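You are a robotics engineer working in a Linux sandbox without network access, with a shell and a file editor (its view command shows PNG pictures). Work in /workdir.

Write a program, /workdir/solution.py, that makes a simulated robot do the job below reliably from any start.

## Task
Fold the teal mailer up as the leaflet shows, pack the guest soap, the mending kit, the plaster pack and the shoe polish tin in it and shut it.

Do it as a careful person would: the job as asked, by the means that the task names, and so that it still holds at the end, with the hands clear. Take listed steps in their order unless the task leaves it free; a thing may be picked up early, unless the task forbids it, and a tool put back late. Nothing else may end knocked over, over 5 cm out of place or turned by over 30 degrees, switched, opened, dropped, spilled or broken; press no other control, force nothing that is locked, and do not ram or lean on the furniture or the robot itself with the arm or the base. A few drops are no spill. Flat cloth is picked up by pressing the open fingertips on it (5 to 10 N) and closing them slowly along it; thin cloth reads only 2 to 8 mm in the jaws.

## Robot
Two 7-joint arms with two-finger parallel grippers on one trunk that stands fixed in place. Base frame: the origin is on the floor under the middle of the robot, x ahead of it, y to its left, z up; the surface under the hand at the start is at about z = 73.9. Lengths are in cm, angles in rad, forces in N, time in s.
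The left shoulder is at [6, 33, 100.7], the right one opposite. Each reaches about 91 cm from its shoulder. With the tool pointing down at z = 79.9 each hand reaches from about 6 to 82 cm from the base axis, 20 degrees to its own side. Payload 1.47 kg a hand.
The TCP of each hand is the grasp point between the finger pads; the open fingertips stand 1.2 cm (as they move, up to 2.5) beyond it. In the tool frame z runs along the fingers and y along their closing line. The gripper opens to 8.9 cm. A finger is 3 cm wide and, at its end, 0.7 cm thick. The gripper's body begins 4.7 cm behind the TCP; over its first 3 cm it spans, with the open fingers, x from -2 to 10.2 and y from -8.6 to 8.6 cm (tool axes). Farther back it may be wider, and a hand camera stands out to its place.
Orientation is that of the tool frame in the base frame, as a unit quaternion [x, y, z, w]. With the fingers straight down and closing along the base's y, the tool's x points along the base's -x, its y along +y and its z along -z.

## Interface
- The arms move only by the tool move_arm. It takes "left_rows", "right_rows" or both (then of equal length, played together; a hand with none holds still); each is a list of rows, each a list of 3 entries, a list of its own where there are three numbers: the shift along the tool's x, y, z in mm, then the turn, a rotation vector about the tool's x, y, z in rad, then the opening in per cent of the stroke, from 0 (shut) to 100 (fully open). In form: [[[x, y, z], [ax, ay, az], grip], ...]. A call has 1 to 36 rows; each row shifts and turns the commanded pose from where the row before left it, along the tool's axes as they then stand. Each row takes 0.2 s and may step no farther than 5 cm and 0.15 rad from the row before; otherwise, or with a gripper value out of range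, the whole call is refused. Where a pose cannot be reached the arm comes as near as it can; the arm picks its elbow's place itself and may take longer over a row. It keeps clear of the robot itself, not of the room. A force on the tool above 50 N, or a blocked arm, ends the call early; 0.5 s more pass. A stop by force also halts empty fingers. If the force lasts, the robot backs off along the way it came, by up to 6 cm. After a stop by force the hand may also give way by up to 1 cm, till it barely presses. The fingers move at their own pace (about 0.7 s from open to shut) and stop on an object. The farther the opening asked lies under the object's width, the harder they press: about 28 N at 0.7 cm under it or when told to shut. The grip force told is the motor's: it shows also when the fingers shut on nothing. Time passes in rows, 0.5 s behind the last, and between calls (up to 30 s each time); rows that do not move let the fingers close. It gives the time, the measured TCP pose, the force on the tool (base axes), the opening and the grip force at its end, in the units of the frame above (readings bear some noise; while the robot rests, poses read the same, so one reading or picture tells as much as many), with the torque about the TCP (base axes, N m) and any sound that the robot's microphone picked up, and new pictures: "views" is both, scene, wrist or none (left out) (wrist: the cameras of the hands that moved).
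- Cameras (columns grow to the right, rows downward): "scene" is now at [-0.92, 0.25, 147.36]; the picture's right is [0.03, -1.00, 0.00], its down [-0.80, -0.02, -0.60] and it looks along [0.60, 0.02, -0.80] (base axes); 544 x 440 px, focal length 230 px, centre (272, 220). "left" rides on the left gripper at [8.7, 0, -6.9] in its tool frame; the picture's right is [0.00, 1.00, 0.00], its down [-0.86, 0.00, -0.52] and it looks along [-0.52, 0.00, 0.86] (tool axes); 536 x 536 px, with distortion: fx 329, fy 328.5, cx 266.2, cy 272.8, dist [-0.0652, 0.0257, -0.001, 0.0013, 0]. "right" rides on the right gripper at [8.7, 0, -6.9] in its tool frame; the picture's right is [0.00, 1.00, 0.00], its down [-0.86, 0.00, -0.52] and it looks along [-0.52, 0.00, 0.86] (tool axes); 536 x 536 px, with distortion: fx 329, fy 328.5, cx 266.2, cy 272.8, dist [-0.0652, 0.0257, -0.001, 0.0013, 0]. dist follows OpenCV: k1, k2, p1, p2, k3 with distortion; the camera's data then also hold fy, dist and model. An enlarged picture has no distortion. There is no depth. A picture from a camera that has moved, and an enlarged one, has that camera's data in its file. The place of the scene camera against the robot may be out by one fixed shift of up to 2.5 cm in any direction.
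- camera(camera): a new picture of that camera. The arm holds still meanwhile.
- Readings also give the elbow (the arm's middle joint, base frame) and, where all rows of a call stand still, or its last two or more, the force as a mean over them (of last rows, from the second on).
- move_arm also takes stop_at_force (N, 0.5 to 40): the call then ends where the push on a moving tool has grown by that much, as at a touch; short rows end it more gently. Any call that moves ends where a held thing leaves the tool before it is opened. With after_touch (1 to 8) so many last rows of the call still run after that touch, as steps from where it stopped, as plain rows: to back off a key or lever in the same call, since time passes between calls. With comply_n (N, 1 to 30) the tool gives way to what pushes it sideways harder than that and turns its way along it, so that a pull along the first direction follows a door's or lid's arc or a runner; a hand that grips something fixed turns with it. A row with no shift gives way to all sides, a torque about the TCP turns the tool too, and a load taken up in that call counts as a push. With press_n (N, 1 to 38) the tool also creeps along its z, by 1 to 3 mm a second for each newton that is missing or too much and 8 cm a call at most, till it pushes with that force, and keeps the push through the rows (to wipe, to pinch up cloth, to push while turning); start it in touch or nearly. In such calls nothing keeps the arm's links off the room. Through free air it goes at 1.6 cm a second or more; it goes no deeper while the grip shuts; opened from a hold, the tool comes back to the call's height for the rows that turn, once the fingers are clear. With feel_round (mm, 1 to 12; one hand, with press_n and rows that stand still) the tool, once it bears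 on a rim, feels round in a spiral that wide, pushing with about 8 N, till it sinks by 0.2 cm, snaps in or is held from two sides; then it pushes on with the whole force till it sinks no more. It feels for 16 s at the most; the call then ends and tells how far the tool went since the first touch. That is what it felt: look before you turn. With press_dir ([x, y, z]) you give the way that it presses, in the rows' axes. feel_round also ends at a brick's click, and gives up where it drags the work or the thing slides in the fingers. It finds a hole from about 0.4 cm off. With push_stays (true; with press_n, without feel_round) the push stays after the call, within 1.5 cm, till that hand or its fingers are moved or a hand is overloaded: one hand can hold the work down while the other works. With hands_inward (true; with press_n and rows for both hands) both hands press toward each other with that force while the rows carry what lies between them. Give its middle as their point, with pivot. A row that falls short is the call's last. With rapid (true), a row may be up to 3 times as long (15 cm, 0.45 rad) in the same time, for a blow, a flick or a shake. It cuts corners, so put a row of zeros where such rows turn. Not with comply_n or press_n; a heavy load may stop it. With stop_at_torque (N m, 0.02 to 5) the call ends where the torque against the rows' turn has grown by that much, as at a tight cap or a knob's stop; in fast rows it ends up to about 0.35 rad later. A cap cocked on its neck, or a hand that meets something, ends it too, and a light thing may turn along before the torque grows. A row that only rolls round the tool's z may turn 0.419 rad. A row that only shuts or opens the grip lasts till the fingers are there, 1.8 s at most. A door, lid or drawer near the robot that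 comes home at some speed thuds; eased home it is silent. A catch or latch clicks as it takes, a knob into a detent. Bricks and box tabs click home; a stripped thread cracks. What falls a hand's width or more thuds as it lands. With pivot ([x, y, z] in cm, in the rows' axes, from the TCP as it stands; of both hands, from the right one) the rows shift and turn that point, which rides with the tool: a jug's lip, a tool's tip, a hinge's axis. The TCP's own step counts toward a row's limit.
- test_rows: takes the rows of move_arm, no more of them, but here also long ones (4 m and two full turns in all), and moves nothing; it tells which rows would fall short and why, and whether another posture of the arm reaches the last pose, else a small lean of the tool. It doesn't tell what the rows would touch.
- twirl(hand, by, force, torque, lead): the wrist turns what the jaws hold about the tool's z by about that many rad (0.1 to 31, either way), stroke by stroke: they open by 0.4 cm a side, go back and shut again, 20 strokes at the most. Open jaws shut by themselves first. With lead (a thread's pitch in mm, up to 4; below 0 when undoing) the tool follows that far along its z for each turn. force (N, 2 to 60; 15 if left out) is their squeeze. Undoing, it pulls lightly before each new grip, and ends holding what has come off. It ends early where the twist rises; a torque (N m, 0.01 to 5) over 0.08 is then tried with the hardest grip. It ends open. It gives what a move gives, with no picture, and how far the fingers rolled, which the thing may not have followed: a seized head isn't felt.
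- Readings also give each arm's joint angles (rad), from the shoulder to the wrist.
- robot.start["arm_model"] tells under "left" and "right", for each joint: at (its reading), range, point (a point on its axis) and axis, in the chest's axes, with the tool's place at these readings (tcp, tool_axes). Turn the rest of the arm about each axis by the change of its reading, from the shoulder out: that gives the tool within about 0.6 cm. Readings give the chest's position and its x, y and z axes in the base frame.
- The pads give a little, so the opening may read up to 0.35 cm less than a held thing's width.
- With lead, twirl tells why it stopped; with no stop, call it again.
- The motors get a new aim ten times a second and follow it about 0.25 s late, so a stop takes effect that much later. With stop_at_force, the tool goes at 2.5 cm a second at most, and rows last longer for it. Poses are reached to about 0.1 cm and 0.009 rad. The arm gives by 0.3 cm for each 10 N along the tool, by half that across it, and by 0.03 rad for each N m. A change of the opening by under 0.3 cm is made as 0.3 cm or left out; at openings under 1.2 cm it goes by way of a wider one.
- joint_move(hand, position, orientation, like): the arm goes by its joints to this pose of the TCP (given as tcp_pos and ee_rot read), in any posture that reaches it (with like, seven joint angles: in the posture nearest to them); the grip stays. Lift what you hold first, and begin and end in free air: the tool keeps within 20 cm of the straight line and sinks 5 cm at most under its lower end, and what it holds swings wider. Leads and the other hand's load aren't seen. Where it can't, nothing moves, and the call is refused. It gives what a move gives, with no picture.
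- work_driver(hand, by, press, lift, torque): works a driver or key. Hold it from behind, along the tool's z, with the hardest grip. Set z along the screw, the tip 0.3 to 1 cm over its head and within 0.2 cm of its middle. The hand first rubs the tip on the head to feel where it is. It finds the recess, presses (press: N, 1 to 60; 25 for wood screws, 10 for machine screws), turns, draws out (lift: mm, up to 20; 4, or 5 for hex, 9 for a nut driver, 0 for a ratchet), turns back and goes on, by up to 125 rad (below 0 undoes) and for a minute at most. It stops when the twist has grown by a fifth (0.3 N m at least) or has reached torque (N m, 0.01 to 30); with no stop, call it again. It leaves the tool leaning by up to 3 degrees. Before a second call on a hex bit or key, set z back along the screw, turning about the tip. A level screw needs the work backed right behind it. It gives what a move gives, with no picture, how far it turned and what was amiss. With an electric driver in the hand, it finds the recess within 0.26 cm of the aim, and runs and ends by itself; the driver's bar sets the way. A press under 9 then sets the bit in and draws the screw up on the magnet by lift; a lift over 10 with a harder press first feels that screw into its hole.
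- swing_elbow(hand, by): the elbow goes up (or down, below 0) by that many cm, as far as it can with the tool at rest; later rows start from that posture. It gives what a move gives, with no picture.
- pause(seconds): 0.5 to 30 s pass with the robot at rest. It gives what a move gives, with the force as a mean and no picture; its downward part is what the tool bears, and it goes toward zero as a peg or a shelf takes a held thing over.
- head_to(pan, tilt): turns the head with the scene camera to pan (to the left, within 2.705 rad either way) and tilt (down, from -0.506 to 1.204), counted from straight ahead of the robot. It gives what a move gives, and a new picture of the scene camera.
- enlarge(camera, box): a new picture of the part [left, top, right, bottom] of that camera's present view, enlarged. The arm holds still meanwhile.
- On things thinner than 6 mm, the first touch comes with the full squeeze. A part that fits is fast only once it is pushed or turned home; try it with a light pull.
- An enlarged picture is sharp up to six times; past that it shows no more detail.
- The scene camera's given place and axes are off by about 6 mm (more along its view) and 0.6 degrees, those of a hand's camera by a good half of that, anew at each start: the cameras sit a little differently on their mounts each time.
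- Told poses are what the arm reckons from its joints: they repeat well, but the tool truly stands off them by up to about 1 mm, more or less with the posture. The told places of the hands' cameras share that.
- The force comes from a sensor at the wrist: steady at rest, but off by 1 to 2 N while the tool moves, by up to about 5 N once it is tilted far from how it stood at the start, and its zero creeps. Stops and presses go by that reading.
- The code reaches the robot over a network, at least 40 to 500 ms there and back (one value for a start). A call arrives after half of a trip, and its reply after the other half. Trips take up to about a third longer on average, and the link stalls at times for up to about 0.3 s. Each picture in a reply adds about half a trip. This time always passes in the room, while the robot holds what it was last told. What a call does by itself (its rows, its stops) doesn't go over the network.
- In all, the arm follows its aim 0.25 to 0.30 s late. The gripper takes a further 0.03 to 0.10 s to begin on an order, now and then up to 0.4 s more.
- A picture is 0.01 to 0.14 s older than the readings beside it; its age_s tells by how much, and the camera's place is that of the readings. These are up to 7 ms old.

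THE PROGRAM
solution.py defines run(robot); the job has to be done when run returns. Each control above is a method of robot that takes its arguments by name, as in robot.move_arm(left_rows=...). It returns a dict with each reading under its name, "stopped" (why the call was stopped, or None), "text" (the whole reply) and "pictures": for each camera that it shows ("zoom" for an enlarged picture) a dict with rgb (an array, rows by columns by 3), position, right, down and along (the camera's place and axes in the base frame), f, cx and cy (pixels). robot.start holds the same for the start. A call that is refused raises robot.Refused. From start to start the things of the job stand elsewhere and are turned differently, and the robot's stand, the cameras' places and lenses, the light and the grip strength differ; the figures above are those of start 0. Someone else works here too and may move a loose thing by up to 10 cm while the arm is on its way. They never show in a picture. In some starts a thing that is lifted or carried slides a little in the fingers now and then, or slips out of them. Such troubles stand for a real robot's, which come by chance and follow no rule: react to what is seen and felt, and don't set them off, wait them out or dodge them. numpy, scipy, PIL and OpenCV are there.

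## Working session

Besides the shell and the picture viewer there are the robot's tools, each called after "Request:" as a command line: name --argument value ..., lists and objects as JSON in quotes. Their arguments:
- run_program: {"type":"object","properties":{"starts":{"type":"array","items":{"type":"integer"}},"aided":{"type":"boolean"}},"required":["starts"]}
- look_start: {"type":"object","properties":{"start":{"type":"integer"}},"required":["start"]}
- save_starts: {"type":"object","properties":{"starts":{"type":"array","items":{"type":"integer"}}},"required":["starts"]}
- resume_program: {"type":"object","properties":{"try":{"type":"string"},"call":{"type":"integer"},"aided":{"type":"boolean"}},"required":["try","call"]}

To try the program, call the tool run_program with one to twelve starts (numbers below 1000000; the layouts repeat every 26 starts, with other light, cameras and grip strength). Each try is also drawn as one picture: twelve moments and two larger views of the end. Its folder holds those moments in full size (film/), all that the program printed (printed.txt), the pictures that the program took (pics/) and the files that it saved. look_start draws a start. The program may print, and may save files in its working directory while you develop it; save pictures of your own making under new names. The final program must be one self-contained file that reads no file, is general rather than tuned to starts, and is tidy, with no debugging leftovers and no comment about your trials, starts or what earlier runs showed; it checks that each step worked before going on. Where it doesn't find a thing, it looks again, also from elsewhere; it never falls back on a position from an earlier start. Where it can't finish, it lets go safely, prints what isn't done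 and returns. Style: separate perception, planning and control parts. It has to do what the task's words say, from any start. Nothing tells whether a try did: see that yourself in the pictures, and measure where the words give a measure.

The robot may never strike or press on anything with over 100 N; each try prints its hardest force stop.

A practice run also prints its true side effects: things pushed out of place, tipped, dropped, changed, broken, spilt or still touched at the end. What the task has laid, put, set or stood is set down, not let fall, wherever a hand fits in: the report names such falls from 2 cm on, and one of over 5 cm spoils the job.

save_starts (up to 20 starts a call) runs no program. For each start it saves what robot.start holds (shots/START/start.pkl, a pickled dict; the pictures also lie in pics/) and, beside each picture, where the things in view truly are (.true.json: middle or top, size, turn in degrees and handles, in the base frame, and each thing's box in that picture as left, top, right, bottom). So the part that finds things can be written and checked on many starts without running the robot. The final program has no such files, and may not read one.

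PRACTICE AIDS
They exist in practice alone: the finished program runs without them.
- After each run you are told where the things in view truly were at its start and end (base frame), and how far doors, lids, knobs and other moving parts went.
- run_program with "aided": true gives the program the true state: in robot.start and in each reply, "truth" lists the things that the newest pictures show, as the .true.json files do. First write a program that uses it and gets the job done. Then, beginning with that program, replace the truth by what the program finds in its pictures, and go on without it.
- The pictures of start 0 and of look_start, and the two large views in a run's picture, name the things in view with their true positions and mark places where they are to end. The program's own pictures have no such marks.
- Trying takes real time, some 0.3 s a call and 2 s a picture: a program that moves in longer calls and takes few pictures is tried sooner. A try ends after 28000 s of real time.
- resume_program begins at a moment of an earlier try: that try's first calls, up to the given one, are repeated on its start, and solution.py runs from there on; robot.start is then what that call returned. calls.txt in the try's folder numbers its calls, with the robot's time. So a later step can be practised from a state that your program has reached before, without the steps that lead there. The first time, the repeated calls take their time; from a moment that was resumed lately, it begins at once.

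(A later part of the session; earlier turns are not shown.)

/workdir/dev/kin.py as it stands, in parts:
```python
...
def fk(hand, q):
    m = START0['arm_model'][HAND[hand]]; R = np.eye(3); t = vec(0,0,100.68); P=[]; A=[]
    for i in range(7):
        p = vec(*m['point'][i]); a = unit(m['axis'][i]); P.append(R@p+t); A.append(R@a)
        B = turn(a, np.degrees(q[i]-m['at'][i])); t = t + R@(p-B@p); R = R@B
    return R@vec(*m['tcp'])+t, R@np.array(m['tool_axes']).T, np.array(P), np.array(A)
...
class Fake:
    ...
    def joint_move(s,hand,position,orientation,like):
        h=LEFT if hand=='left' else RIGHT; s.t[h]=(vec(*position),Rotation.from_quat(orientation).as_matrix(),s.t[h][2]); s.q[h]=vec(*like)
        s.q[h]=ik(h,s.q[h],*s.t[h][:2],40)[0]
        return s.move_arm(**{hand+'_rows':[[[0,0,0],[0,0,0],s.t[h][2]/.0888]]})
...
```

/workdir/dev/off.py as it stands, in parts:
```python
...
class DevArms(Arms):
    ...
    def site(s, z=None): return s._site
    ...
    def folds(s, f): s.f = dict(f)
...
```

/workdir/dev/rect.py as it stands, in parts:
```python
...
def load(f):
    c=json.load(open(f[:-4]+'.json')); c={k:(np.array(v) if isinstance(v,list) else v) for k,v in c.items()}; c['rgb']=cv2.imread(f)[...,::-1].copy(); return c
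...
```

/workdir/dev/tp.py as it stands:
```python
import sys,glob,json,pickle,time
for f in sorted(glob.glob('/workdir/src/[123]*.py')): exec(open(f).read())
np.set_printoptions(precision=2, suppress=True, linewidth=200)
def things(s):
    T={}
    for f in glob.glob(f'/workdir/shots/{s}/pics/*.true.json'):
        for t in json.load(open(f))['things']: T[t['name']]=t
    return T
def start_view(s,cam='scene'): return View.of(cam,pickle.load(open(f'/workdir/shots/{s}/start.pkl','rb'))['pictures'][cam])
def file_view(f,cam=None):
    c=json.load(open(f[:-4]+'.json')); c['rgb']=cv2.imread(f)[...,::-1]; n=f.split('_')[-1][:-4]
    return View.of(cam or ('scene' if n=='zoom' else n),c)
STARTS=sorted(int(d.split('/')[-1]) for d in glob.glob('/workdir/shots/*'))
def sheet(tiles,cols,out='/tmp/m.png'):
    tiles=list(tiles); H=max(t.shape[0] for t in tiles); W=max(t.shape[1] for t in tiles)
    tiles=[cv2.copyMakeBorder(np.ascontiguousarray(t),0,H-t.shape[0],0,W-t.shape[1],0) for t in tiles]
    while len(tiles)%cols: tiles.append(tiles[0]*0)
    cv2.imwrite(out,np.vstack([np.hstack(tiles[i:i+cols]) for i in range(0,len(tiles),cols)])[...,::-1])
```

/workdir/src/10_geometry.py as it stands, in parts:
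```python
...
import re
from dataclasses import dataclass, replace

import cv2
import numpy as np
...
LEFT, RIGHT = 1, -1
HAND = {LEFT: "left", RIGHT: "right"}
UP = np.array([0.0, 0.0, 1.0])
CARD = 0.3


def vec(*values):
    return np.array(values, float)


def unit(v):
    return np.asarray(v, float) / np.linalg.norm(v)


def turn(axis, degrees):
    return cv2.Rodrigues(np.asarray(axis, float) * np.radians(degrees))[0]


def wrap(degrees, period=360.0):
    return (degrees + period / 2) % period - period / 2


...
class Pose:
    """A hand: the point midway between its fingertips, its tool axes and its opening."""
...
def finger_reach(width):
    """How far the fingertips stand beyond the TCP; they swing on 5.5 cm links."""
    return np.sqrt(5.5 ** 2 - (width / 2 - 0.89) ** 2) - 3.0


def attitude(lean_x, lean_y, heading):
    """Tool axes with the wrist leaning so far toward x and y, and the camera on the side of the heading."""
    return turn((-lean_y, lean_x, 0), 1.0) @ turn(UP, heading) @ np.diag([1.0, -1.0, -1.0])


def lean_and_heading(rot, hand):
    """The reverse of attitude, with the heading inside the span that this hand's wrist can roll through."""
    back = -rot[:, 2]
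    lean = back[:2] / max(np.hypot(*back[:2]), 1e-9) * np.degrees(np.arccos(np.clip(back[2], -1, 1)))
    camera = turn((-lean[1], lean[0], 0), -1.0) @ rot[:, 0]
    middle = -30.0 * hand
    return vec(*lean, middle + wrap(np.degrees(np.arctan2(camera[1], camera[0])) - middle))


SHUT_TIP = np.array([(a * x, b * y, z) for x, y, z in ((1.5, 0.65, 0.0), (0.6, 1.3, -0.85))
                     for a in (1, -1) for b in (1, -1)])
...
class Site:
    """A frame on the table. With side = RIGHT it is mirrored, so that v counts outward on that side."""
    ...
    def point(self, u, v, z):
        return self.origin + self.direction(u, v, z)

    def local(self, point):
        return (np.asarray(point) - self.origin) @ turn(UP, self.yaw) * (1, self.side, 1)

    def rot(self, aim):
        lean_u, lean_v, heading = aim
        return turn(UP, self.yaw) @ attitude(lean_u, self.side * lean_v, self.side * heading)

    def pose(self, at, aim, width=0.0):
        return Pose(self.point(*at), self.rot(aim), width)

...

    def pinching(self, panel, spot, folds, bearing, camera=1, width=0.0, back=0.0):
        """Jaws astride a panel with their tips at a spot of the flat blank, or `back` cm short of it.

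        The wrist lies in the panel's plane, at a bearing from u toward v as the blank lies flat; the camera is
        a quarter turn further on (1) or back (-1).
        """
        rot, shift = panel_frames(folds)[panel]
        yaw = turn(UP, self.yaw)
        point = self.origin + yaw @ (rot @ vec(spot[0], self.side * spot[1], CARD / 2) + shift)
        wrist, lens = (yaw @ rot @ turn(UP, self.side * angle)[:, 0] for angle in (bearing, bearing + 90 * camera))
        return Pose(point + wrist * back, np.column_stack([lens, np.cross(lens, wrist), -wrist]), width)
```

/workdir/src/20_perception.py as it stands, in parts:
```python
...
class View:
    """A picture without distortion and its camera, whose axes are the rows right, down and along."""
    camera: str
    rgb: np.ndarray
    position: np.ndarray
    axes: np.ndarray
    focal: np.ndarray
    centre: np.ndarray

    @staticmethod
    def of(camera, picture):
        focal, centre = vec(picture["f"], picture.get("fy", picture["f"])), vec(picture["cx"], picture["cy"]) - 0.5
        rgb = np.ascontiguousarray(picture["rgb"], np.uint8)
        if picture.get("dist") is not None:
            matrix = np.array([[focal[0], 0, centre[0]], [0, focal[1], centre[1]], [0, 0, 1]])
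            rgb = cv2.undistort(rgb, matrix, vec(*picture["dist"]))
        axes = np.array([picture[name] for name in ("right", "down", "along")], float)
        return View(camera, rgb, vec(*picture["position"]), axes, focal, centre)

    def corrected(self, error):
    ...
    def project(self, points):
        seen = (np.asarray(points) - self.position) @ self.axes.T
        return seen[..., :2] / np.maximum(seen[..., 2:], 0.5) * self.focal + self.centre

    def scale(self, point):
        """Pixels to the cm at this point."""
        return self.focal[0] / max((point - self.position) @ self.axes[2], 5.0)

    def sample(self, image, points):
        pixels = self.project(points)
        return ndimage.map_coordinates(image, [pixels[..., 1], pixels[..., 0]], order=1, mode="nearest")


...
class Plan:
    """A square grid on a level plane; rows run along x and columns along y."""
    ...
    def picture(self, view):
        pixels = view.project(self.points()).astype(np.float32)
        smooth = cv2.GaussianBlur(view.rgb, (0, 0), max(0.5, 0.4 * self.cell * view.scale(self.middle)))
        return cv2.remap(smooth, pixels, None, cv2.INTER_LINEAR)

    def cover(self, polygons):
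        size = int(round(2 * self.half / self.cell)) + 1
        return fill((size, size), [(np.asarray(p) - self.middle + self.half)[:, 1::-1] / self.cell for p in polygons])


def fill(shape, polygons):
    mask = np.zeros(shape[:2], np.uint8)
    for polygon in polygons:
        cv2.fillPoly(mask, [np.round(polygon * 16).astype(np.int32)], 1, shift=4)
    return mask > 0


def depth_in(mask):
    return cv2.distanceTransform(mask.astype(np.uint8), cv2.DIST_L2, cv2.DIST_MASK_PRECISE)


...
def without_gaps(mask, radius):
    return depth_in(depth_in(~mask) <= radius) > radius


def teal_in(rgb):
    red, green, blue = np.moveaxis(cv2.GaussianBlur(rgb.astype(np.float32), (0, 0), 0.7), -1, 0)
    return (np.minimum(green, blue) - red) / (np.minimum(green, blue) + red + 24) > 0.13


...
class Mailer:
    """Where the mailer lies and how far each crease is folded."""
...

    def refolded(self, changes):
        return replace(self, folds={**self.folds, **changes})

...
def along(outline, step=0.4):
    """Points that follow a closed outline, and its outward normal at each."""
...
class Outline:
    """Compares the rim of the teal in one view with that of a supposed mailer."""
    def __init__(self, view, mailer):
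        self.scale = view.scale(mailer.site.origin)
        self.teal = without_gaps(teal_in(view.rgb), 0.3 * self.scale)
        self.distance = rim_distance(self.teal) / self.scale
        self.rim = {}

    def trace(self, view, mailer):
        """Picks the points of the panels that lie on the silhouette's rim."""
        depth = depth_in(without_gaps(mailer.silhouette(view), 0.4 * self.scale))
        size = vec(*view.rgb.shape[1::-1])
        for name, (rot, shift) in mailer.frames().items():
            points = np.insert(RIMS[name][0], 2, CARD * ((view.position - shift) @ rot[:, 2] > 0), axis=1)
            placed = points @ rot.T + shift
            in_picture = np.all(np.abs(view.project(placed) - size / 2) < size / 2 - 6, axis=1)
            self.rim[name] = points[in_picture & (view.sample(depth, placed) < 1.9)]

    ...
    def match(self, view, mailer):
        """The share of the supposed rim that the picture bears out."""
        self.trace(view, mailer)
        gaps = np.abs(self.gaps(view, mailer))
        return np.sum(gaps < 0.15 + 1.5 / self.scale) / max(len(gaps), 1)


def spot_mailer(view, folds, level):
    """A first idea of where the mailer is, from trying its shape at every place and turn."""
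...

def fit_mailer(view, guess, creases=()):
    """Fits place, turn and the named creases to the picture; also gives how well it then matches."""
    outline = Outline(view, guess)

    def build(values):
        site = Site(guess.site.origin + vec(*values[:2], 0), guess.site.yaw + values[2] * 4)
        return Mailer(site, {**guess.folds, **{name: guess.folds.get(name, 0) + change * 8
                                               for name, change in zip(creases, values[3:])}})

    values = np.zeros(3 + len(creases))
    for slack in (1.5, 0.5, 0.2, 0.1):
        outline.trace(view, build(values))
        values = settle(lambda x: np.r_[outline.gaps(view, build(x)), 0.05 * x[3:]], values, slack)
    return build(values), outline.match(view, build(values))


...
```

```bash
cd /workdir
python3 - <<'EOF'
import re
s=open('/workdir/src/20_perception.py').read()
a=s.index('def fit_mailer')
s=s[:a]+'''def tempered(gaps, slack):
    """Gaps for a least-squares fit, in which those well over the slack count for little."""
    return np.sign(gaps) * slack * np.sqrt(np.log1p((gaps / slack) ** 2))


def settle(misfits, start):
    return start + least_squares(lambda x: misfits(start + x), np.zeros(len(start)), ftol=1e-4, max_nfev=30).x


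def fit_mailer(view, guess, creases=()):
    """Fits place, turn and the named creases to the picture; also gives how well it then matches."""
    outline = Outline(view, guess)

    def build(values):
        angles = {name: guess.folds.get(name, 0) + change * 8 for name, change in zip(creases, values[3:])}
        return guess.moved(values[0], values[1], values[2] * 4).refolded(angles)

    values = np.zeros(3 + len(creases))
    for slack in (1.5, 0.5, 0.2, 0.1):
        outline.trace(view, build(values))
        values = settle(lambda x: np.r_[tempered(outline.gaps(view, build(x)), slack), 0.05 * x[3:]], values)
    return build(values), outline.match(view, build(values))


CAMERA_PLAY = {"scene": (1.5, 0.6), "left": (0.3, 0.35), "right": (0.3, 0.35)}


def calibrate(views, guess):
    """How each camera sits on its mount, such that all views agree on one flat blank; also that blank."""
    outlines = [Outline(view, guess) for view in views]
    play = np.repeat(list(CAMERA_PLAY.values()), 3, axis=1)

    def build(values):
        errors = dict(zip(CAMERA_PLAY, values[3:21].reshape(3, 6) * play))
        return errors, guess.moved(*values[:3]), [view.corrected(errors[view.camera]) for view in views]

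    def misfits(values, slack):
        _, blank, corrected = build(values)
        gaps = [outline.gaps(view, blank) - 0.1 * blur for outline, view, blur in zip(outlines, corrected, values[21:])]
        return np.r_[tempered(np.concatenate(gaps), slack), 0.2 * values[3:]]

    values = np.zeros(21 + len(views))
    for slack in (2.0, 0.6, 0.2, 0.1):
        _, blank, corrected = build(values)
        for outline, view in zip(outlines, corrected):
            outline.trace(view, blank)
        values = settle(lambda x: misfits(x, slack), values)
    return build(values)[:2]
'''
s=s.replace('''    def refolded(self, changes):''','''    def moved(self, x, y, yaw):
        return replace(self, site=Site(self.site.origin + vec(x, y, 0), self.site.yaw + yaw))

    def refolded(self, changes):''')
open('/workdir/src/20_perception.py','w').write(s)
EOF
ls runs/032_start4; cat > dev/t_cal.py <<'EOF'
exec(open('/workdir/dev/tp.py').read())
for d in sorted(glob.glob('/workdir/runs/*/log.pkl')):
    L=pickle.load(open(d,'rb'))
    if 'blank2' not in L: continue
    V=[View.of('scene',L['blank2'])]+[View.of(HAND[h],L[f'w{k}{h}']) for h in HAND for k in 'ab']
    g,_=fit_mailer(V[0],spot_mailer(V[0],{},L['level'])); t=time.time()
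    E,m=calibrate(V,g); T=L['truth']['teal mailer']
    print(d[-22:-8],g.site.origin,round(g.site.yaw,1),'->',m.site.origin,round(m.site.yaw,1),'true',T['centre'],wrap(T['yaw']+90),f'{time.time()-t:.1f}s')
    for k,e in E.items(): print('   ',k,e)
    print('   ',[round(Outline(v.corrected(E[v.camera]),m).match(v.corrected(E[v.camera]),m),2) for v in V])
    pickle.dump((E,m.site.origin,m.site.yaw),open(d[:-7]+'cal.pkl','wb'))
EOF
python3 dev/t_cal.py
```

```text
calls.txt
film
film.png
log.pkl
pics
printed.txt
solution.py
ns/032_start11 [60.55  7.48 73.23] -30.4 -> [60.41  8.31 73.23] -29.6 true [60.4, 8.3, 73.4] -30.0 0.9s
    scene [-1.47 -0.93  0.16 -0.56  0.3  -0.75]
    left [ 0.09  0.04 -0.27 -0.05  0.08  0.52]
    right [-0.18  0.21 -0.21  0.11  0.36 -0.21]
    [np.float64(1.0), np.float64(1.0), np.float64(1.0), np.float64(0.94), np.float64(0.96)]
uns/032_start4 [56.26  7.03 73.  ] -130.2 -> [58.9   8.01 73.  ] -130.5 true [59.0, 8.0, 73.2] -130.0 0.9s
    scene [ 0.16 -1.77  1.45  0.36 -0.41  0.52]
    left [ 0.03 -0.13  0.42 -0.24 -0.25  0.05]
    right [ 0.06 -0.37 -0.51 -0.01  0.1  -0.19]
    [np.float64(1.0), np.float64(0.96), np.float64(0.97), np.float64(0.97), np.float64(0.99)]
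uns/032_start6 [50.86  2.24 74.28] 17.3 -> [51.97  0.72 74.28] 17.5 true [51.9, 0.7, 74.4] 18.0 0.9s
    scene [ 1.57 -0.19  0.23  0.61 -0.01 -0.2 ]
    left [ 0.32  0.03  0.43 -0.18  0.06  0.1 ]
    right [ 0.05  0.39  0.24 -0.21 -0.27  0.02]
    [np.float64(1.0), np.float64(0.95), np.float64(1.0), np.float64(1.0), np.float64(0.93)]
```

```bash
cd /workdir && cat >> src/10_geometry.py <<'EOF'


@dataclass(frozen=True)
class Good:
    """A thing to pack: its size and its colour, as ranges of redness, yellowness and lightness against the wood."""
    name: str
    length: float
    breadth: float
    height: float
    colour: tuple

    @property
    def round(self):
        return self.length == self.breadth

    def outline(self, margin=0.0):
        u, v = self.length / 2 + margin, self.breadth / 2 + margin
        if self.round:
            return [(u * np.cos(angle), v * np.sin(angle)) for angle in np.radians(range(0, 360, 15))]
        return [(u, v), (-u, v), (-u, -v), (u, -v)]


GOODS = (Good("guest soap", 5.6, 3.8, 1.8, ((-0.02, 0.5), (-0.9, -0.2), (-0.7, 0.7))),
         Good("mending kit", 6.2, 4.0, 1.7, ((-0.3, 0.1), (0.22, 2.0), (-0.7, 0.7))),
         Good("plaster pack", 6.4, 3.6, 1.7, ((-0.4, -0.02), (-0.8, -0.13), (-0.3, 0.9))),
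         Good("shoe polish tin", 4.8, 4.8, 1.7, ((-0.5, 0.5), (-0.9, 0.6), (-4.0, -0.6))))
EOF
cat > src/25_table.py <<'EOF'


class Tones:
    """The colours of a view against those of the table's wood round a point."""

    def __init__(self, view, around):
        red, green, blue = np.moveaxis(np.log(cv2.GaussianBlur(view.rgb.astype(np.float32), (0, 0), 0.7) + 12), -1, 0)
        tones = np.dstack([red - green, green - blue, green])
        ring = [around + turn(UP, angle)[:, 0] * 30 for angle in range(0, 360, 20)]
        self.teal = teal_in(view.rgb)
        warm = fill(view.rgb.shape, [view.project(ring)]) & (tones[..., 0] > 0) & (tones[..., 1] > 0.1) & (green > 4.2)
        self.tones = tones - (np.median(tones[warm], axis=0) if warm.any() else 0)

    def within(self, colour):
        low, high = np.transpose(colour)
        return np.all((self.tones > low) & (self.tones < high), axis=-1)

    def wood(self):
        return self.within(((-0.1, 0.16), (-0.13, 0.25), (-0.6, 0.45)))


class Edges:
    """How sharply the colour changes across lines in a view."""

    def __init__(self, view, blur):
        image = cv2.GaussianBlur(np.log(view.rgb.astype(np.float32) + 25), (0, 0), blur)
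        across, down = (cv2.Sobel(image, -1, *way, scale=blur / 3.2) for way in ((1, 0), (0, 1)))
        self.view = view
        self.tensor = [np.sum(part, axis=-1) for part in (across * across, across * down, down * down)]

    def strength(self, points, tangents):
        line = self.view.project(points + 0.1 * tangents) - self.view.project(points)
        x, y = np.moveaxis(line / (np.linalg.norm(line, axis=-1, keepdims=True) + 1e-9), -1, 0)
        xx, xy, yy = (self.view.sample(part, points) for part in self.tensor)
        return np.sqrt(np.maximum(xx * y * y - 2 * xy * x * y + yy * x * x, 0))


def find_good(view, good, around, radius):
    """The frame on the table under a good that lies within the radius of a point, or None."""
    tones = Tones(view, around)
    coloured = tones.within(good.colour) & ~tones.teal
    ground = (tones.wood() | tones.teal) & ~coloured
    plan = Plan(around + UP * good.height, radius + 6, 0.4)
    own, bare = (plan.share(view, mask) for mask in (coloured, ground))
    reach = np.linalg.norm(Plan(np.zeros(3), 6, plan.cell).points(), axis=-1)
    core, ring = ((part / part.sum()).astype(np.float32) for part in (reach < 2.3, (reach > 4.2) & (reach < 6)))
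    score = cv2.filter2D(own, -1, core - 2 * ring) * cv2.filter2D(bare, -1, ring) ** 2
    if score.max() < 0.25:
        return None
    site = fit_good(view, good, plan.points()[np.unravel_index(score.argmax(), score.shape)] - UP * good.height)
    inside, outside = (view.sample(coloured.astype(np.float32), [site.point(*point, good.height) for point
                                                                 in along(good.outline(margin))[0]]).mean()
                       for margin in (-0.5, 1.2))
    return site if inside > 0.6 and outside < 0.35 else None


def fit_good(view, good, near):
    """The place and turn at which the good's top edges and near bottom edges lie on edges of the picture."""
    rim, normals = (np.insert(part, 2, 0, axis=1) for part in along(good.outline(), 0.3))
    site = Site(near, 0.0)
    for step, turns in ((0.2, np.arange(-90, 90, 6.0)), (0.05, np.arange(-6, 6.1, 1.0))):
        edges = Edges(view, max(0.8, 0.7 * step * view.scale(near)))
        places = Plan(site.origin, 5 * step, step).points().reshape(-1, 1, 3)
        tried = []
        for yaw in site.yaw + (turns[:1] if good.round else turns):
            points, outward = rim @ turn(UP, -yaw), normals @ turn(UP, -yaw)
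            facing = outward @ (view.position - near) > good.length
            tangents = np.cross(UP, np.vstack([outward, outward[facing]]))
            strength = edges.strength(places + np.vstack([points + UP * good.height, points[facing]]), tangents)
            score = np.sqrt(strength) @ np.r_[np.ones(len(rim)), np.full(facing.sum(), 0.1 * len(rim) / max(facing.sum(), 1))]
            tried.append((score.max(), Site(places[score.argmax(), 0], yaw)))
        site = max(tried, key=lambda entry: entry[0])[1]
    return site


def table_in(views, plan):
    """The cells of the plan in which some view shows bare table or the flat blank on it."""
    tones = [Tones(view, plan.middle) for view in views]
    return tuple(np.any([plan.share(view, mask) > 0.5 for view, mask in zip(views, masks)], axis=0)
                 for masks in ([tone.wood() for tone in tones], [tone.teal for tone in tones]))


def front_edge(views, around):
    """A frame on the table's front edge with u across the table, from views that look down on the top."""
    plan = Plan(around, 60, 0.25)
    wood, teal = table_in(views, plan)
    wood = depth_in(wood) > 3
    beyond = depth_in(~(wood | teal)) > 3
    inward, sideways = np.meshgrid(np.arange(-48, 4, plan.cell), np.arange(-34, 35, 1.0), indexing="ij")
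    best = (0.0, None)
    for yaw in range(-70, 71):
        cells = (turn(UP, yaw)[:2, :2] @ [inward.ravel(), sideways.ravel()] + plan.half) / plan.cell
        on, off = (ndimage.map_coordinates(mask, cells, order=0).reshape(inward.shape).sum(axis=1) for mask in (wood, beyond))
        width = 17
        score = np.convolve(on - off, np.sign(width - np.arange(2 * width + 1)), "same")
        score[np.roll(off, 4) < 8] = 0
        if score.max() > best[0]:
            best = score.max(), Site(Site(around, yaw).point(inward[score.argmax(), 0] - 0.4, 0, 0), yaw)
    return best[1]
EOF
python3 - <<'EOF'
s=open('/workdir/src/20_perception.py').read()
s=s.replace('''    def cover(self, polygons):''','''    def share(self, view, mask):
        return cv2.remap(mask.astype(np.float32), view.project(self.points()).astype(np.float32), None, cv2.INTER_LINEAR)

    def cover(self, polygons):''')
open('/workdir/src/20_perception.py','w').write(s)
EOF
cat > dev/t_goods.py <<'EOF'
exec(open('/workdir/dev/tp.py').read()); tiles=[]
for d in sorted(glob.glob('/workdir/runs/*/cal.pkl')):
    L=pickle.load(open(d[:-7]+'log.pkl','rb')); E,o,yaw=pickle.load(open(d,'rb')); m=Site(o,yaw); c=m.point(5,0,0)
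    def V(n,cam): return View.of(cam,L[n]).corrected(E[cam])
    print(d)
    for g,h in zip(GOODS,(1,1,-1,-1)):
        T=L['truth'][g.name]; p=vec(*T['centre'][:2],o[2]); out=[]; t=time.time()
        for v,ar,r in ((V('scene','scene'),c,60),(V(f'side{h}','scene'),c,60),(V(f'side{-h}','scene'),c,60),(V(f'wb{h}',HAND[h]),c,60),(V(f'wa{h}',HAND[h]),c,60),(V(g.name,HAND[h]),p,14)):
            s=find_good(v,g,ar,r); out.append('None' if s is None else f'{(s.origin-p)[:2].round(1)}{0 if g.round else wrap(s.yaw-T["yaw"],180):.0f}')
        print('  ',g.name[:7],*out,f'{time.time()-t:.1f}s',sep=' | ')
    W=[V(f'w{k}{h}',HAND[h]) for h in HAND for k in 'ab']; t=time.time(); e=front_edge(W,c); print(e,time.time()-t)
    plan=Plan(c,70,.4); wood,teal=table_in(W+[V('scene','scene')],plan)
    im=plan.picture(V('scene','scene')); im[wood]=im[wood]//2+np.uint8([0,100,0])
    im[plan.cover([[e.point(0,-60,0),e.point(0,60,0),e.point(0.01,60,0)]])]=(255,0,0); tiles.append(im[::-1,::-1])
    v=W[0]; im=v.rgb.copy(); cv2.line(im,*[tuple(v.project(e.point(0,k,0)).round().astype(int).tolist()) for k in (-30,20)],(255,0,0)); tiles.append(cv2.resize(im,(351,351)))
sheet(tiles,4)
EOF
python3 dev/t_goods.py
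```

```text
/workdir/runs/032_start11/cal.pkl
   | guest s | [-0.  -0.5]-6 | [-0.  -0.5]0 | None | None | None | [0.  0.1]0 | 0.6s
   | mending | [-1.3 -0.7]5 | [-0.1 -0.2]0 | None | None | None | [0.1 0.2]0 | 0.6s
   | plaster | [0.1 0.3]-2 | [0.  0.2]0 | None | [-0.   0.1]0 | None | [-0.1 -0.1]1 | 0.9s
   | shoe po | [-0.6  0.5]0 | [0.1 0.2]0 | [-3.2 88.5]0 | [ 0. -0.]0 | [-7.5 42.4]0 | [-0.1 -0.1]0 | 0.4s
Site(origin=array([46.4 ,  4.56, 73.23]), yaw=4, side=1) 0.19504904747009277
/workdir/runs/032_start4/cal.pkl
   | guest s | [ 0.2 -0. ]-3 | [ 0.2 -0.1]-1 | None | None | None | [-0.2 -0. ]-1 | 0.7s
   | mending | [ 0.2 -0.6]-12 | [ 0.2 -0.1]0 | None | [-0.1 -0.3]1 | None | [-0.  -0.1]0 | 0.8s
   | plaster | [-0.3  0.1]0 | [-0.3  0.1]0 | [24.4 26.4]29 | [-0.2  0.2]0 | None | [0.2 0.3]-1 | 0.9s
   | shoe po | [-0.9  0.4]0 | [-1.3  0.6]0 | [-25.6  64.3]0 | [-19.8   8.9]0 | [-4.8 44.3]0 | None | 0.4s
Site(origin=array([38.53,  3.31, 73.  ]), yaw=3, side=1) 0.1958613395690918
/workdir/runs/032_start6/cal.pkl
   | guest s | None | None | None | None | None | [0. 0.]0 | 0.4s
   | mending | [-0.1 -0.1]0 | [-0.4  0. ]0 | None | [-0. -0.]0 | None | [-0.  0.]0 | 0.8s
   | plaster | [-0.2  0.6]-2 | [-0.1  0.5]0 | [-9.1 59.8]70 | None | None | [0.1 0.1]-1 | 0.7s
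   | shoe po | [-0.8  0.3]0 | [-1.6  0.4]0 | None | [-0.1  0.1]0 | None | [-0.1  0. ]0 | 0.4s
Site(origin=array([41.09,  2.5 , 74.28]), yaw=-1, side=1) 0.19456958770751953
```

View /tmp/m.png

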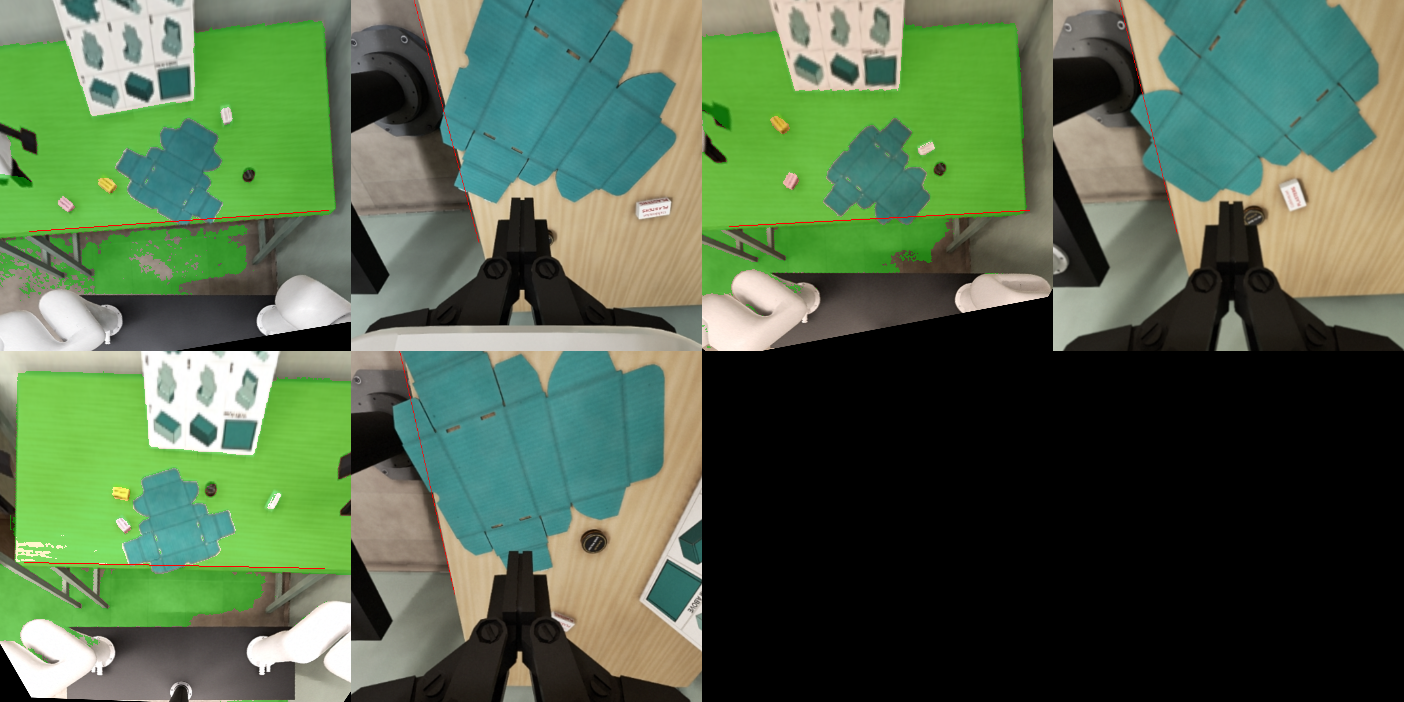

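```bash
cd /workdir && cat > /tmp/c.py <<'EOF'
exec(open('/workdir/dev/tp.py').read()); tiles=[]
def crop(v,p,r=5,S=120):
    c=v.project(p); k=r*v.scale(p); M=np.array([[2*k/S,0,c[0]-k],[0,2*k/S,c[1]-k]]); return cv2.warpAffine(v.rgb,M,(S,S),flags=cv2.WARP_INVERSE_MAP|cv2.INTER_CUBIC)
for d in sorted(glob.glob('/workdir/runs/*/cal.pkl')):
    L=pickle.load(open(d[:-7]+'log.pkl','rb')); E,o,yaw=pickle.load(open(d,'rb'))
    def V(n,cam): return View.of(cam,L[n]).corrected(E[cam])
    for g,h in zip(GOODS,(1,1,-1,-1)):
        T=L['truth'][g.name]; p=vec(*T['centre'])
        tiles+=[crop(V('scene','scene'),p),crop(V(f'side{h}','scene'),p),crop(V(g.name,HAND[h]),p)]
sheet(tiles,12)
for cam in ('scene','left','right'):
  o=[]
  for s in STARTS:
    v=start_view(s,cam); r=v.rgb.reshape(-1,3).astype(float)+12; w=(r[:,0]>r[:,1])&(np.log(r[:,1]/r[:,2])>.15)&(r[:,1]>90)
    if w.sum()>3000: o.append(np.median(r[w],0)-12)
  o=np.array(o); print(cam,np.sort(o[:,0]).astype(int))
EOF
python3 /tmp/c.py
```

```text
scene [138 151 154 164 165 167 169 170 171 173 173 174 175 176 176 177 178 182 184 184 185 186 186 187 189 190 192 192 199 200 203 230]
left [137 161 163 165 167 167 173 174 176 177 187 187 190 191 194 194 194 195 195 196 197 197 201 202 205 206 208 215 216 217 220 221]
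right [153 165 167 168 171 172 173 174 175 178 182 184 184 185 186 188 190 191 192 192 193 193 194 196 204 204 208 214 216 216 217 253]
```

View /tmp/m.png

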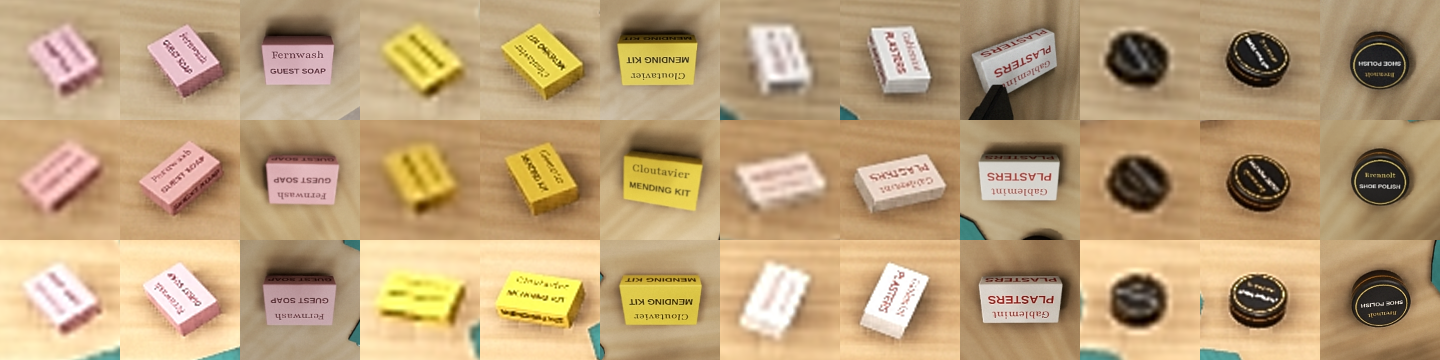

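```bash
cd /workdir && sed -i 's/tones = np.dstack(\[red - green, green - blue, green\])/tones = np.dstack([red + blue - 2 * green, green - blue, green])/; s/& (tones\[..., 0\] > 0) & (tones\[..., 1\] > 0.1) & (green > 4.2)/\& (red > green - 0.03) \& (green > blue + 0.1) \& (green > 4.2)/' src/25_table.py && cat > /tmp/c.py <<'EOF'
exec(open('/workdir/dev/tp.py').read()); R={g.name:[] for g in GOODS}; W=[]
def add(v,box,name,p):
    t=Tones(v,p).tones; l,tp,r,b=box; w,h=r-l,b-tp
    if w<8 or l<1 or tp<1 or r>530: return
    c=t[int(tp+.3*h):int(b-.3*h)+1,int(l+.3*w):int(r-.3*w)+1].reshape(-1,3); R[name].append(np.median(c,0))
for s in STARTS:
  for cam in ('left','right'):
    v=start_view(s,cam)
    for t in json.load(open(f'/workdir/shots/{s}/pics/000_{cam}.true.json'))['things']:
        if t['name'] in R and 'box' in t: add(v,t['box'],t['name'],vec(*t['centre']))
for d in sorted(glob.glob('/workdir/runs/*/cal.pkl')):
    L=pickle.load(open(d[:-7]+'log.pkl','rb')); E,o,yaw=pickle.load(open(d,'rb'))
    def V(n,cam): return View.of(cam,L[n]).corrected(E[cam])
    for g,h in zip(GOODS,(1,1,-1,-1)):
        p=vec(*L['truth'][g.name]['centre'])+UP*.8
        for v in (V(f'side{h}','scene'),V(g.name,HAND[h])):
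            c=v.project(p); k=2.5*v.scale(p); add(v,(*(c-k),*(c+k)),g.name,p)
for n,r in R.items():
    r=np.sort(np.array(r),0); print(n,len(r))
    for k in range(3): print('   ',r[:5,k],r[len(r)//2,k].round(2),r[-5:,k])
EOF
python3 /tmp/c.py
```

```text
guest soap 37
    [0.2  0.27 0.28 0.29 0.3 ] 0.35 [0.37 0.37 0.38 0.39 0.4 ]
    [-0.29 -0.28 -0.28 -0.27 -0.27] -0.26 [-0.24 -0.24 -0.24 -0.23 -0.23]
    [-0.12 -0.08 -0.05 -0.05 -0.04] 0.05 [0.1  0.11 0.11 0.12 0.12]
mending kit 39
    [-0.78 -0.75 -0.74 -0.74 -0.74] -0.71 [-0.66 -0.66 -0.65 -0.63 -0.57]
    [0.55 0.62 0.62 0.63 0.64] 0.7 [0.74 0.76 0.79 0.8  0.84]
    [-0.46 -0.21 -0.03 -0.03 -0.  ] 0.1 [0.14 0.15 0.15 0.16 0.21]
plaster pack 38
    [0.09 0.11 0.11 0.13 0.13] 0.16 [0.18 0.19 0.19 0.19 0.19]
    [-0.28 -0.27 -0.27 -0.26 -0.26] -0.24 [-0.21 -0.2  -0.19 -0.18 -0.17]
    [-0.07  0.04  0.09  0.11  0.14] 0.24 [0.28 0.3  0.33 0.33 0.36]
shoe polish tin 41
    [-0.    0.02  0.03  0.06  0.06] 0.11 [0.13 0.13 0.13 0.14 0.15]
    [-0.26 -0.25 -0.25 -0.24 -0.24] -0.21 [-0.08 -0.08 -0.07 -0.06  0.13]
    [-1.47 -1.43 -1.42 -1.35 -1.31] -1.12 [-0.97 -0.97 -0.88 -0.88 -0.84]
```

```bash
cd /workdir
python3 - <<'EOF'
exec(open('/workdir/dev/tp.py').read()); exec(open('/workdir/dev/kin.py').read())
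p,R,P,A=fk(1,vec(0,0,0,1.5,0,1.5,0)); print((P[4]-p)@R,(P[5]-p)@R,(P[6]-p)@R)
for q4 in (0.2,.3,.42,.6,.8,1,2.4,2.7,3): p,R,P,A=fk(1,vec(0,0,0,q4,0,1.5,0)); print(q4,np.linalg.norm(P[4]-P[0]).round(1),np.linalg.norm(P[5]-P[0]).round(1),end=' | ')
EOF
```

```text
[ -7.61   0.01 -24.68] [ -7.61   0.01 -24.68] [ -0.01   0.01 -14.98]
0.2 64.6 64.6 | 0.3 64.8 64.8 | 0.42 64.9 64.9 | 0.6 64.6 64.6 | 0.8 63.6 63.6 | 1 62.0 62.0 | 2.4 35.3 35.3 | 2.7 26.9 26.9 | 3 18.1 18.1 | 
```

```bash
cd /workdir && mkdir -p old && cp -r src ex dev old/ && python3 - <<'EOF'
s=open('/workdir/src/10_geometry.py').read()
a=s.index('def lean_and_heading'); b=s.index('SHUT_TIP =')
s=s[:a]+'''def lean_and_heading(pose, hand):
    """The reverse of attitude, with the heading inside the span that this hand's wrist can roll through."""
    back = -pose.rot[:, 2]
    lean = back[:2] / max(np.hypot(*back[:2]), 1e-9) * np.degrees(np.arccos(np.clip(back[2], -1, 1)))
    camera = turn((-lean[1], lean[0], 0), -1.0) @ pose.rot[:, 0]
    middle = bearing_of(pose.tip - SHOULDER[hand]) - 15.0 * hand
    return vec(*lean, middle + wrap(bearing_of(camera) - middle))


def stretch(pose, hand):
    """How far from the shoulder the wrist joint is; it lies behind the tool and beside its axis."""
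    axis = pose.rot[:, 2]
    inward = SHOULDER[hand] - (pose.tcp - 24.7 * axis)
    return np.linalg.norm(inward - 7.6 * unit(inward - axis * (inward @ axis)))


def hand_hulls(pose):
    """The corners of boxes that enclose a hand: its camera first, then its body, links and fingers."""
    half = pose.width / 2
    boxes = [((3.7, 10.8), (-1.6, 1.6), (-13.0, -6.2)), ((-5.0, 3.8), (-5.0, 5.0), (-32.0, -4.7))]
    for side in (1, -1):
        boxes.append(((-1.8, 1.8), (0, side * min(half + 5.4, 8.8)), (-5.0, -2.2)))
        boxes.append(((-1.7, 1.7), (side * half, side * (half + 1.4)), (-3.0, finger_reach(pose.width) + 0.1)))
    return [np.array(list(product(*box))) @ pose.rot.T + pose.tcp for box in boxes]


'''+s[b:]
s=s.replace('''def wrap(degrees''','''def bearing_of(v):
    return np.degrees(np.arctan2(v[1], v[0]))


def apart(a, b):
    """Distance on the level, between points or arrays of them."""
    return np.linalg.norm((np.asarray(a) - b)[..., :2], axis=-1)


def wrap(degrees''')
s=s.replace('CARD = 0.3\n','SHOULDER = {hand: np.array([6.0, 33.0 * hand, 100.7]) for hand in HAND}\nCARD = 0.3\n')
s=s.replace('from dataclasses import dataclass, replace\n','from dataclasses import dataclass, replace\nfrom itertools import product\n')
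s=s.replace('tool)\n\n\n    def pinching','tool)\n\n    def pinching')
a=s.index('GOODS = ')
s=s[:a]+'''GOODS = (Good("guest soap", 5.6, 3.8, 1.8, ((0.23, 0.9), (-0.6, -0.1), (-1.0, 0.6))),
         Good("mending kit", 6.2, 4.0, 1.7, ((-2.0, -0.25), (0.25, 2.0), (-1.0, 0.6))),
         Good("plaster pack", 6.4, 3.6, 1.7, ((0.0, 0.23), (-0.6, -0.1), (-0.6, 0.9))),
         Good("shoe polish tin", 4.8, 4.8, 1.7, ((-0.4, 0.4), (-0.6, 0.3), (-4.0, -0.65))))
'''
s=s.replace('ranges of redness, yellowness and lightness against the wood','ranges of pink, yellow and light against the wood')
open('/workdir/src/10_geometry.py','w').write(s)

s=open('/workdir/src/20_perception.py').read()
s=s.replace('''    """A picture without distortion and its camera, whose axes are the rows right, down and along."""''','''    """A picture without distortion, its camera (axes: right, down, along) and where the hands stood."""''')
s=s.replace('''    centre: np.ndarray

    @staticmethod
    def of(camera, picture):''','''    centre: np.ndarray
    hands: dict

    @staticmethod
    def of(camera, picture, hands):''')
s=s.replace('axes, focal, centre)\n','axes, focal, centre, hands)\n')
s=s.replace('''    def sample(self, image, points):''','''    def hidden(self):
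        """The pixels that the hands cover."""
        hulls = [hull for hand, pose in self.hands.items() for hull in hand_hulls(pose)[HAND[hand] == self.camera:]
                 if np.mean((hull - self.position) @ self.axes[2]) > 0 or HAND[hand] == self.camera]
        return fill(self.rgb.shape, [cv2.convexHull(self.project(hull).astype(np.float32)) for hull in hulls])

    def sample(self, image, points):''')
s=s.replace('''        self.rim = {}
''','''        self.open = depth_in(np.pad(~view.hidden()[1:-1, 1:-1], 1))
        self.rim = {}
''')
s=s.replace('''        size = vec(*view.rgb.shape[1::-1])
''','')
s=s.replace('''            in_picture = np.all(np.abs(view.project(placed) - size / 2) < size / 2 - 6, axis=1)
            self.rim[name] = points[in_picture & (view.sample(depth, placed) < 1.9)]''','''            self.rim[name] = points[(view.sample(self.open, placed) > 5) & (view.sample(depth, placed) < 1.9)]''')
open('/workdir/src/20_perception.py','w').write(s)
EOF
cat > src/25_table.py <<'EOF'


def tones_in(rgb):
    """How pink, yellow and light each pixel is. Red that is burnt out hides some of the pink."""
    red, green, blue = np.moveaxis(np.log(cv2.GaussianBlur(rgb.astype(np.float32), (0, 0), 0.7) + 12), -1, 0)
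    burnt = (rgb[..., 0] > 247) * np.clip(2 * (blue - green), 0, 0.1)
    return np.dstack([red + blue - 2 * green + burnt, green - blue, green])


def wood_tone(views, around):
    """The tone that one camera gives to the table round a point."""
    ring = [around + turn(UP, angle)[:, 0] * 30 for angle in range(0, 360, 20)]
    tones = np.vstack([tones_in(view.rgb)[fill(view.rgb.shape, [view.project(ring)]) & ~teal_in(view.rgb)
                                          & ~view.hidden()] for view in views])
    return np.median(tones[tones[:, 1] >= np.percentile(tones[:, 1], 35)], axis=0)


WOOD = ((-0.16, 0.12), (-0.1, 0.22), (-0.8, 0.45))


def coloured(view, wood, colour):
    low, high = np.transpose(colour)
    tones = tones_in(view.rgb) - wood[view.camera]
    return np.all((tones > low) & (tones < high), axis=-1) & ~teal_in(view.rgb) & ~view.hidden()


class Edges:
    """How sharply the colour changes across lines in a view."""

    def __init__(self, view, blur):
        image = cv2.GaussianBlur(np.log(view.rgb.astype(np.float32) + 25), (0, 0), blur)
        across, down = (cv2.Sobel(image, -1, *way, scale=blur / 3.2) for way in ((1, 0), (0, 1)))
        self.view = view
        self.tensor = [np.sum(part, axis=-1) for part in (across * across, across * down, down * down)]

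    def strength(self, points, tangents):
        line = self.view.project(points + 0.1 * tangents) - self.view.project(points)
        x, y = np.moveaxis(line / (np.linalg.norm(line, axis=-1, keepdims=True) + 1e-9), -1, 0)
        xx, xy, yy = (self.view.sample(part, points) for part in self.tensor)
        return np.sqrt(np.maximum(xx * y * y - 2 * xy * x * y + yy * x * x, 0))


def find_good(view, wood, good, around, radius, alone=True):
    """The frame under a good that lies within the radius of a point, on open ground if alone; else None."""
    own = coloured(view, wood, good.colour).astype(np.float32)
    ground = (coloured(view, wood, WOOD) | teal_in(view.rgb)) if alone else np.ones_like(own)
    plan = Plan(around + UP * good.height * 0.7, radius + 6, 0.4)
    reach = np.linalg.norm(Plan(np.zeros(3), 6, plan.cell).points(), axis=-1)
    core, ring = ((part / part.sum()).astype(np.float32) for part in (reach < 2.3, (reach > 4.2) & (reach < 6)))
    score = (cv2.filter2D(plan.share(view, own), -1, core - 2 * ring) * (apart(plan.points(), around) < radius)
             * cv2.filter2D(plan.share(view, ground), -1, ring) ** 2)
    if score.max() < 0.25:
        return None
    site = fit_good(view, good, plan.points()[np.unravel_index(score.argmax(), score.shape)] - plan.middle + around)
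    inside, outside = (view.sample(own, [site.point(*point, good.height) for point in along(good.outline(margin))[0]])
                       for margin in (-0.6, 1.4))
    return site if inside.mean() > 0.5 and outside.mean() < 0.3 else None


def fit_good(view, good, near):
    """The place and turn at which the edges of the good lie best on edges in the picture."""
    rim, normals = (np.insert(part, 2, 0, axis=1) for part in along(good.outline(), 0.3))
    site = Site(near, 0.0)
    for step, turns in ((0.2, np.arange(-90, 90, 6.0)), (0.05, np.arange(-6, 6.1, 1.0))):
        edges = Edges(view, max(0.8, 0.7 * step * view.scale(near)))
        places = Plan(site.origin, 6 * step, step).points().reshape(-1, 1, 3)
        tried = []
        for yaw in site.yaw + (turns[:1] if good.round else turns):
            points, outward = rim @ turn(UP, -yaw), normals @ turn(UP, -yaw)
            side_seen = 0.5 * np.clip(4 * outward @ unit(view.position - near), 0, 1)
            top, foot = (np.sqrt(edges.strength(places + points + UP * height, np.cross(UP, outward)))
                         for height in (good.height, 0.0))
            score = top @ (1 - side_seen) + foot @ side_seen
            tried.append((score.max(), Site(places[score.argmax(), 0], yaw)))
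        site = max(tried, key=lambda entry: entry[0])[1]
    return site


def table_in(views, wood, plan):
    """The cells of the plan in which some view shows bare table, and those in which one shows teal."""
    bare = np.any([plan.share(view, coloured(view, wood, WOOD)) > 0.5 for view in views], axis=0)
    return bare, np.any([plan.share(view, teal_in(view.rgb)) > 0.5 for view in views], axis=0)


def front_edge(views, wood, around):
    """A frame on the table's front edge with u across the table, from views that look down on the top."""
    plan = Plan(around, 60, 0.25)
    bare, teal = table_in(views, wood, plan)
    masks = depth_in(bare) > 3, depth_in(~(bare | teal)) > 3
    inward, sideways = np.meshgrid(np.arange(-48, 4, plan.cell), np.arange(-34, 35, 1.0), indexing="ij")
    best = (0.0, None)
    for yaw in range(-70, 71):
        cells = (turn(UP, yaw)[:2, :2] @ [inward.ravel(), sideways.ravel()] + plan.half) / plan.cell
        on, off = (ndimage.map_coordinates(mask, cells, order=0).reshape(inward.shape).sum(axis=1) for mask in masks)
        score = np.convolve(on - off, np.sign(np.arange(17, -18, -1)), "same") * (np.roll(off, 4) > 8)
        if score.max() > best[0]:
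            best = score.max(), Site(Site(around, yaw).point(inward[score.argmax(), 0], 0, 0), yaw)
    return best[1]


@dataclass(frozen=True)
class Table:
    """The front edge, and for each cell of a plan how far it is from the rim and from what stands on the top."""
    edge: Site
    plan: Plan
    room: np.ndarray


def map_table(views, wood, blank, places):
    """The table on which the blank lies; the blank and the goods at these places count as room."""
    middle = blank.site.point(4, 0, 0)
    edge = front_edge([view for view in views if view.camera != "scene"], wood, middle)
    if edge is None:
        return None
    plan = Plan(middle, 80, 0.5)
    top = np.any(table_in(views, wood, plan), axis=0) | np.any([apart(plan.points(), at) < 6 for at in places], axis=0)
    top = without_gaps(top, 2) & (edge.local(plan.points())[..., 0] > 0)
    pieces = ndimage.label(depth_in(top) > 8)[0]
    return Table(edge, plan, depth_in(top) * plan.cell * (pieces == pieces[len(top) // 2, len(top) // 2]))
EOF
sed -i "s/View.of(cam,pickle.load(open(f'\/workdir\/shots\/{s}\/start.pkl','rb'))\['pictures'\]\[cam\])/View.of(cam,pickle.load(open(f'\/workdir\/shots\/{s}\/start.pkl','rb'))['pictures'][cam],{})/; s/else n),c)/else n),c,{})/" dev/tp.py
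cat > dev/t_goods.py <<'EOF'
exec(open('/workdir/dev/tp.py').read()); tiles=[]
for d in sorted(glob.glob('/workdir/runs/*/cal.pkl')):
    L=pickle.load(open(d[:-7]+'log.pkl','rb')); E,o,yaw=pickle.load(open(d,'rb')); m=Site(o,yaw); c=m.point(5,0,0)
    def V(n,cam):
        H={h: Pose(vec(38, 42 * h, 102), attitude(0, 0, -90 * h)) for h in HAND}; v=View.of(cam,L[n],H)
        if cam!='scene':
            R=v.axes.T@np.array([[0,1,0],[-.855,0,-.518],[-.518,0,.855]]); w=0 if n[0]=='w' else 8.8
            H[LEFT if cam=='left' else RIGHT]=Pose(v.position-R@vec(8.7,0,-6.9-finger_reach(w)),R,w)
        return v.corrected(E[cam])
    W=[V(f'w{k}{h}',HAND[h]) for h in HAND for k in 'ab']+[V('scene','scene')]
    wood={k:wood_tone([v for v in W if v.camera==k],c) for k in E}; P=[]
    for g,h in zip(GOODS,(1,1,-1,-1)):
        T=L['truth'][g.name]; p=vec(*T['centre'][:2],o[2]); out=[]; t=time.time(); P.append(p)
        for v,ar,r in ((V('scene','scene'),c,60),(V(f'side{h}','scene'),c,60),(V(f'side{-h}','scene'),c,60),(V(f'wb{h}',HAND[h]),c,60),(V(f'wa{h}',HAND[h]),c,60),(V(g.name,HAND[h]),p,14)):
            s=find_good(v,wood,g,ar,r); out.append('None' if s is None else f'{(s.origin-p)[:2].round(1)}{0 if g.round else wrap(s.yaw-T["yaw"],180):.0f}')
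        print('  ',g.name[:7],*out,f'{time.time()-t:.1f}s',sep=' | ')
    T=map_table(W,wood,Mailer(m,{}),P); print(T.edge)
    im=T.plan.picture(V('scene','scene')); k=T.room>0; im[k]=im[k]//2+np.uint8([0,100,0]); tiles.append(im[::-1,::-1])
for v in (W[0],W[-1],V(g.name,'right')):
    im=v.rgb.copy(); k=v.hidden(); im[k]=im[k]//2+np.uint8([100,0,0]); tiles.append(cv2.resize(im,(321,321)))
sheet(tiles,3)
EOF
python3 dev/t_goods.py
```

```text
   | guest s | [ 0.  -0.5]-2 | [-0.  -0.5]-1 | None | None | None | [0.2 0.2]-1 | 1.2s
   | mending | [-0.7  0. ]2 | [-0.  -0.2]0 | None | None | None | [0.  0.1]0 | 1.0s
   | plaster | [0.1 0.2]-3 | [0.  0.2]0 | None | [0. 0.]0 | None | [-0.  -0.1]1 | 1.5s
   | shoe po | [-0.2  0.4]0 | [0.1 0.2]0 | None | [ 0.1 -0.1]0 | None | [-0.1 -0.1]0 | 0.4s
Site(origin=array([45.91,  5.39, 73.23]), yaw=3, side=1)
   | guest s | [ 0.3 -0.1]-3 | [ 0.2 -0.1]-1 | None | None | None | [-0.2 -0.1]0 | 1.0s
   | mending | [-0.  -0.1]2 | [ 0.2 -0.1]0 | None | [-0.1 -0.3]2 | None | [-0.  -0.1]0 | 1.3s
   | plaster | [-0.1  0.1]2 | [-0.3  0.1]-1 | None | [-0.2  0.2]0 | None | [0.2 0.3]-1 | 1.5s
   | shoe po | [-0.7  0.3]0 | [-0.2  0.2]0 | None | None | None | [-0.2  0.3]0 | 0.4s
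Site(origin=array([37.81,  4.33, 73.  ]), yaw=2, side=1)
   | guest s | None | [ 0.  -0.1]0 | None | None | None | [0. 0.]0 | 0.9s
   | mending | [-0.1 -0.2]0 | [-0.3  0. ]0 | None | [-0. -0.]0 | None | [-0.  0.]0 | 1.3s
   | plaster | [-0.1  0.5]1 | [-0.1  0.5]0 | None | None | None | [0.  0.1]0 | 1.2s
   | shoe po | [-0.3  0.3]0 | [-0.1  0.2]0 | [-33.7  42.4]0 | [-0.1  0.1]0 | None | [-0.1  0. ]0 | 0.4s
Site(origin=array([40.29,  2.47, 74.28]), yaw=-2, side=1)
```

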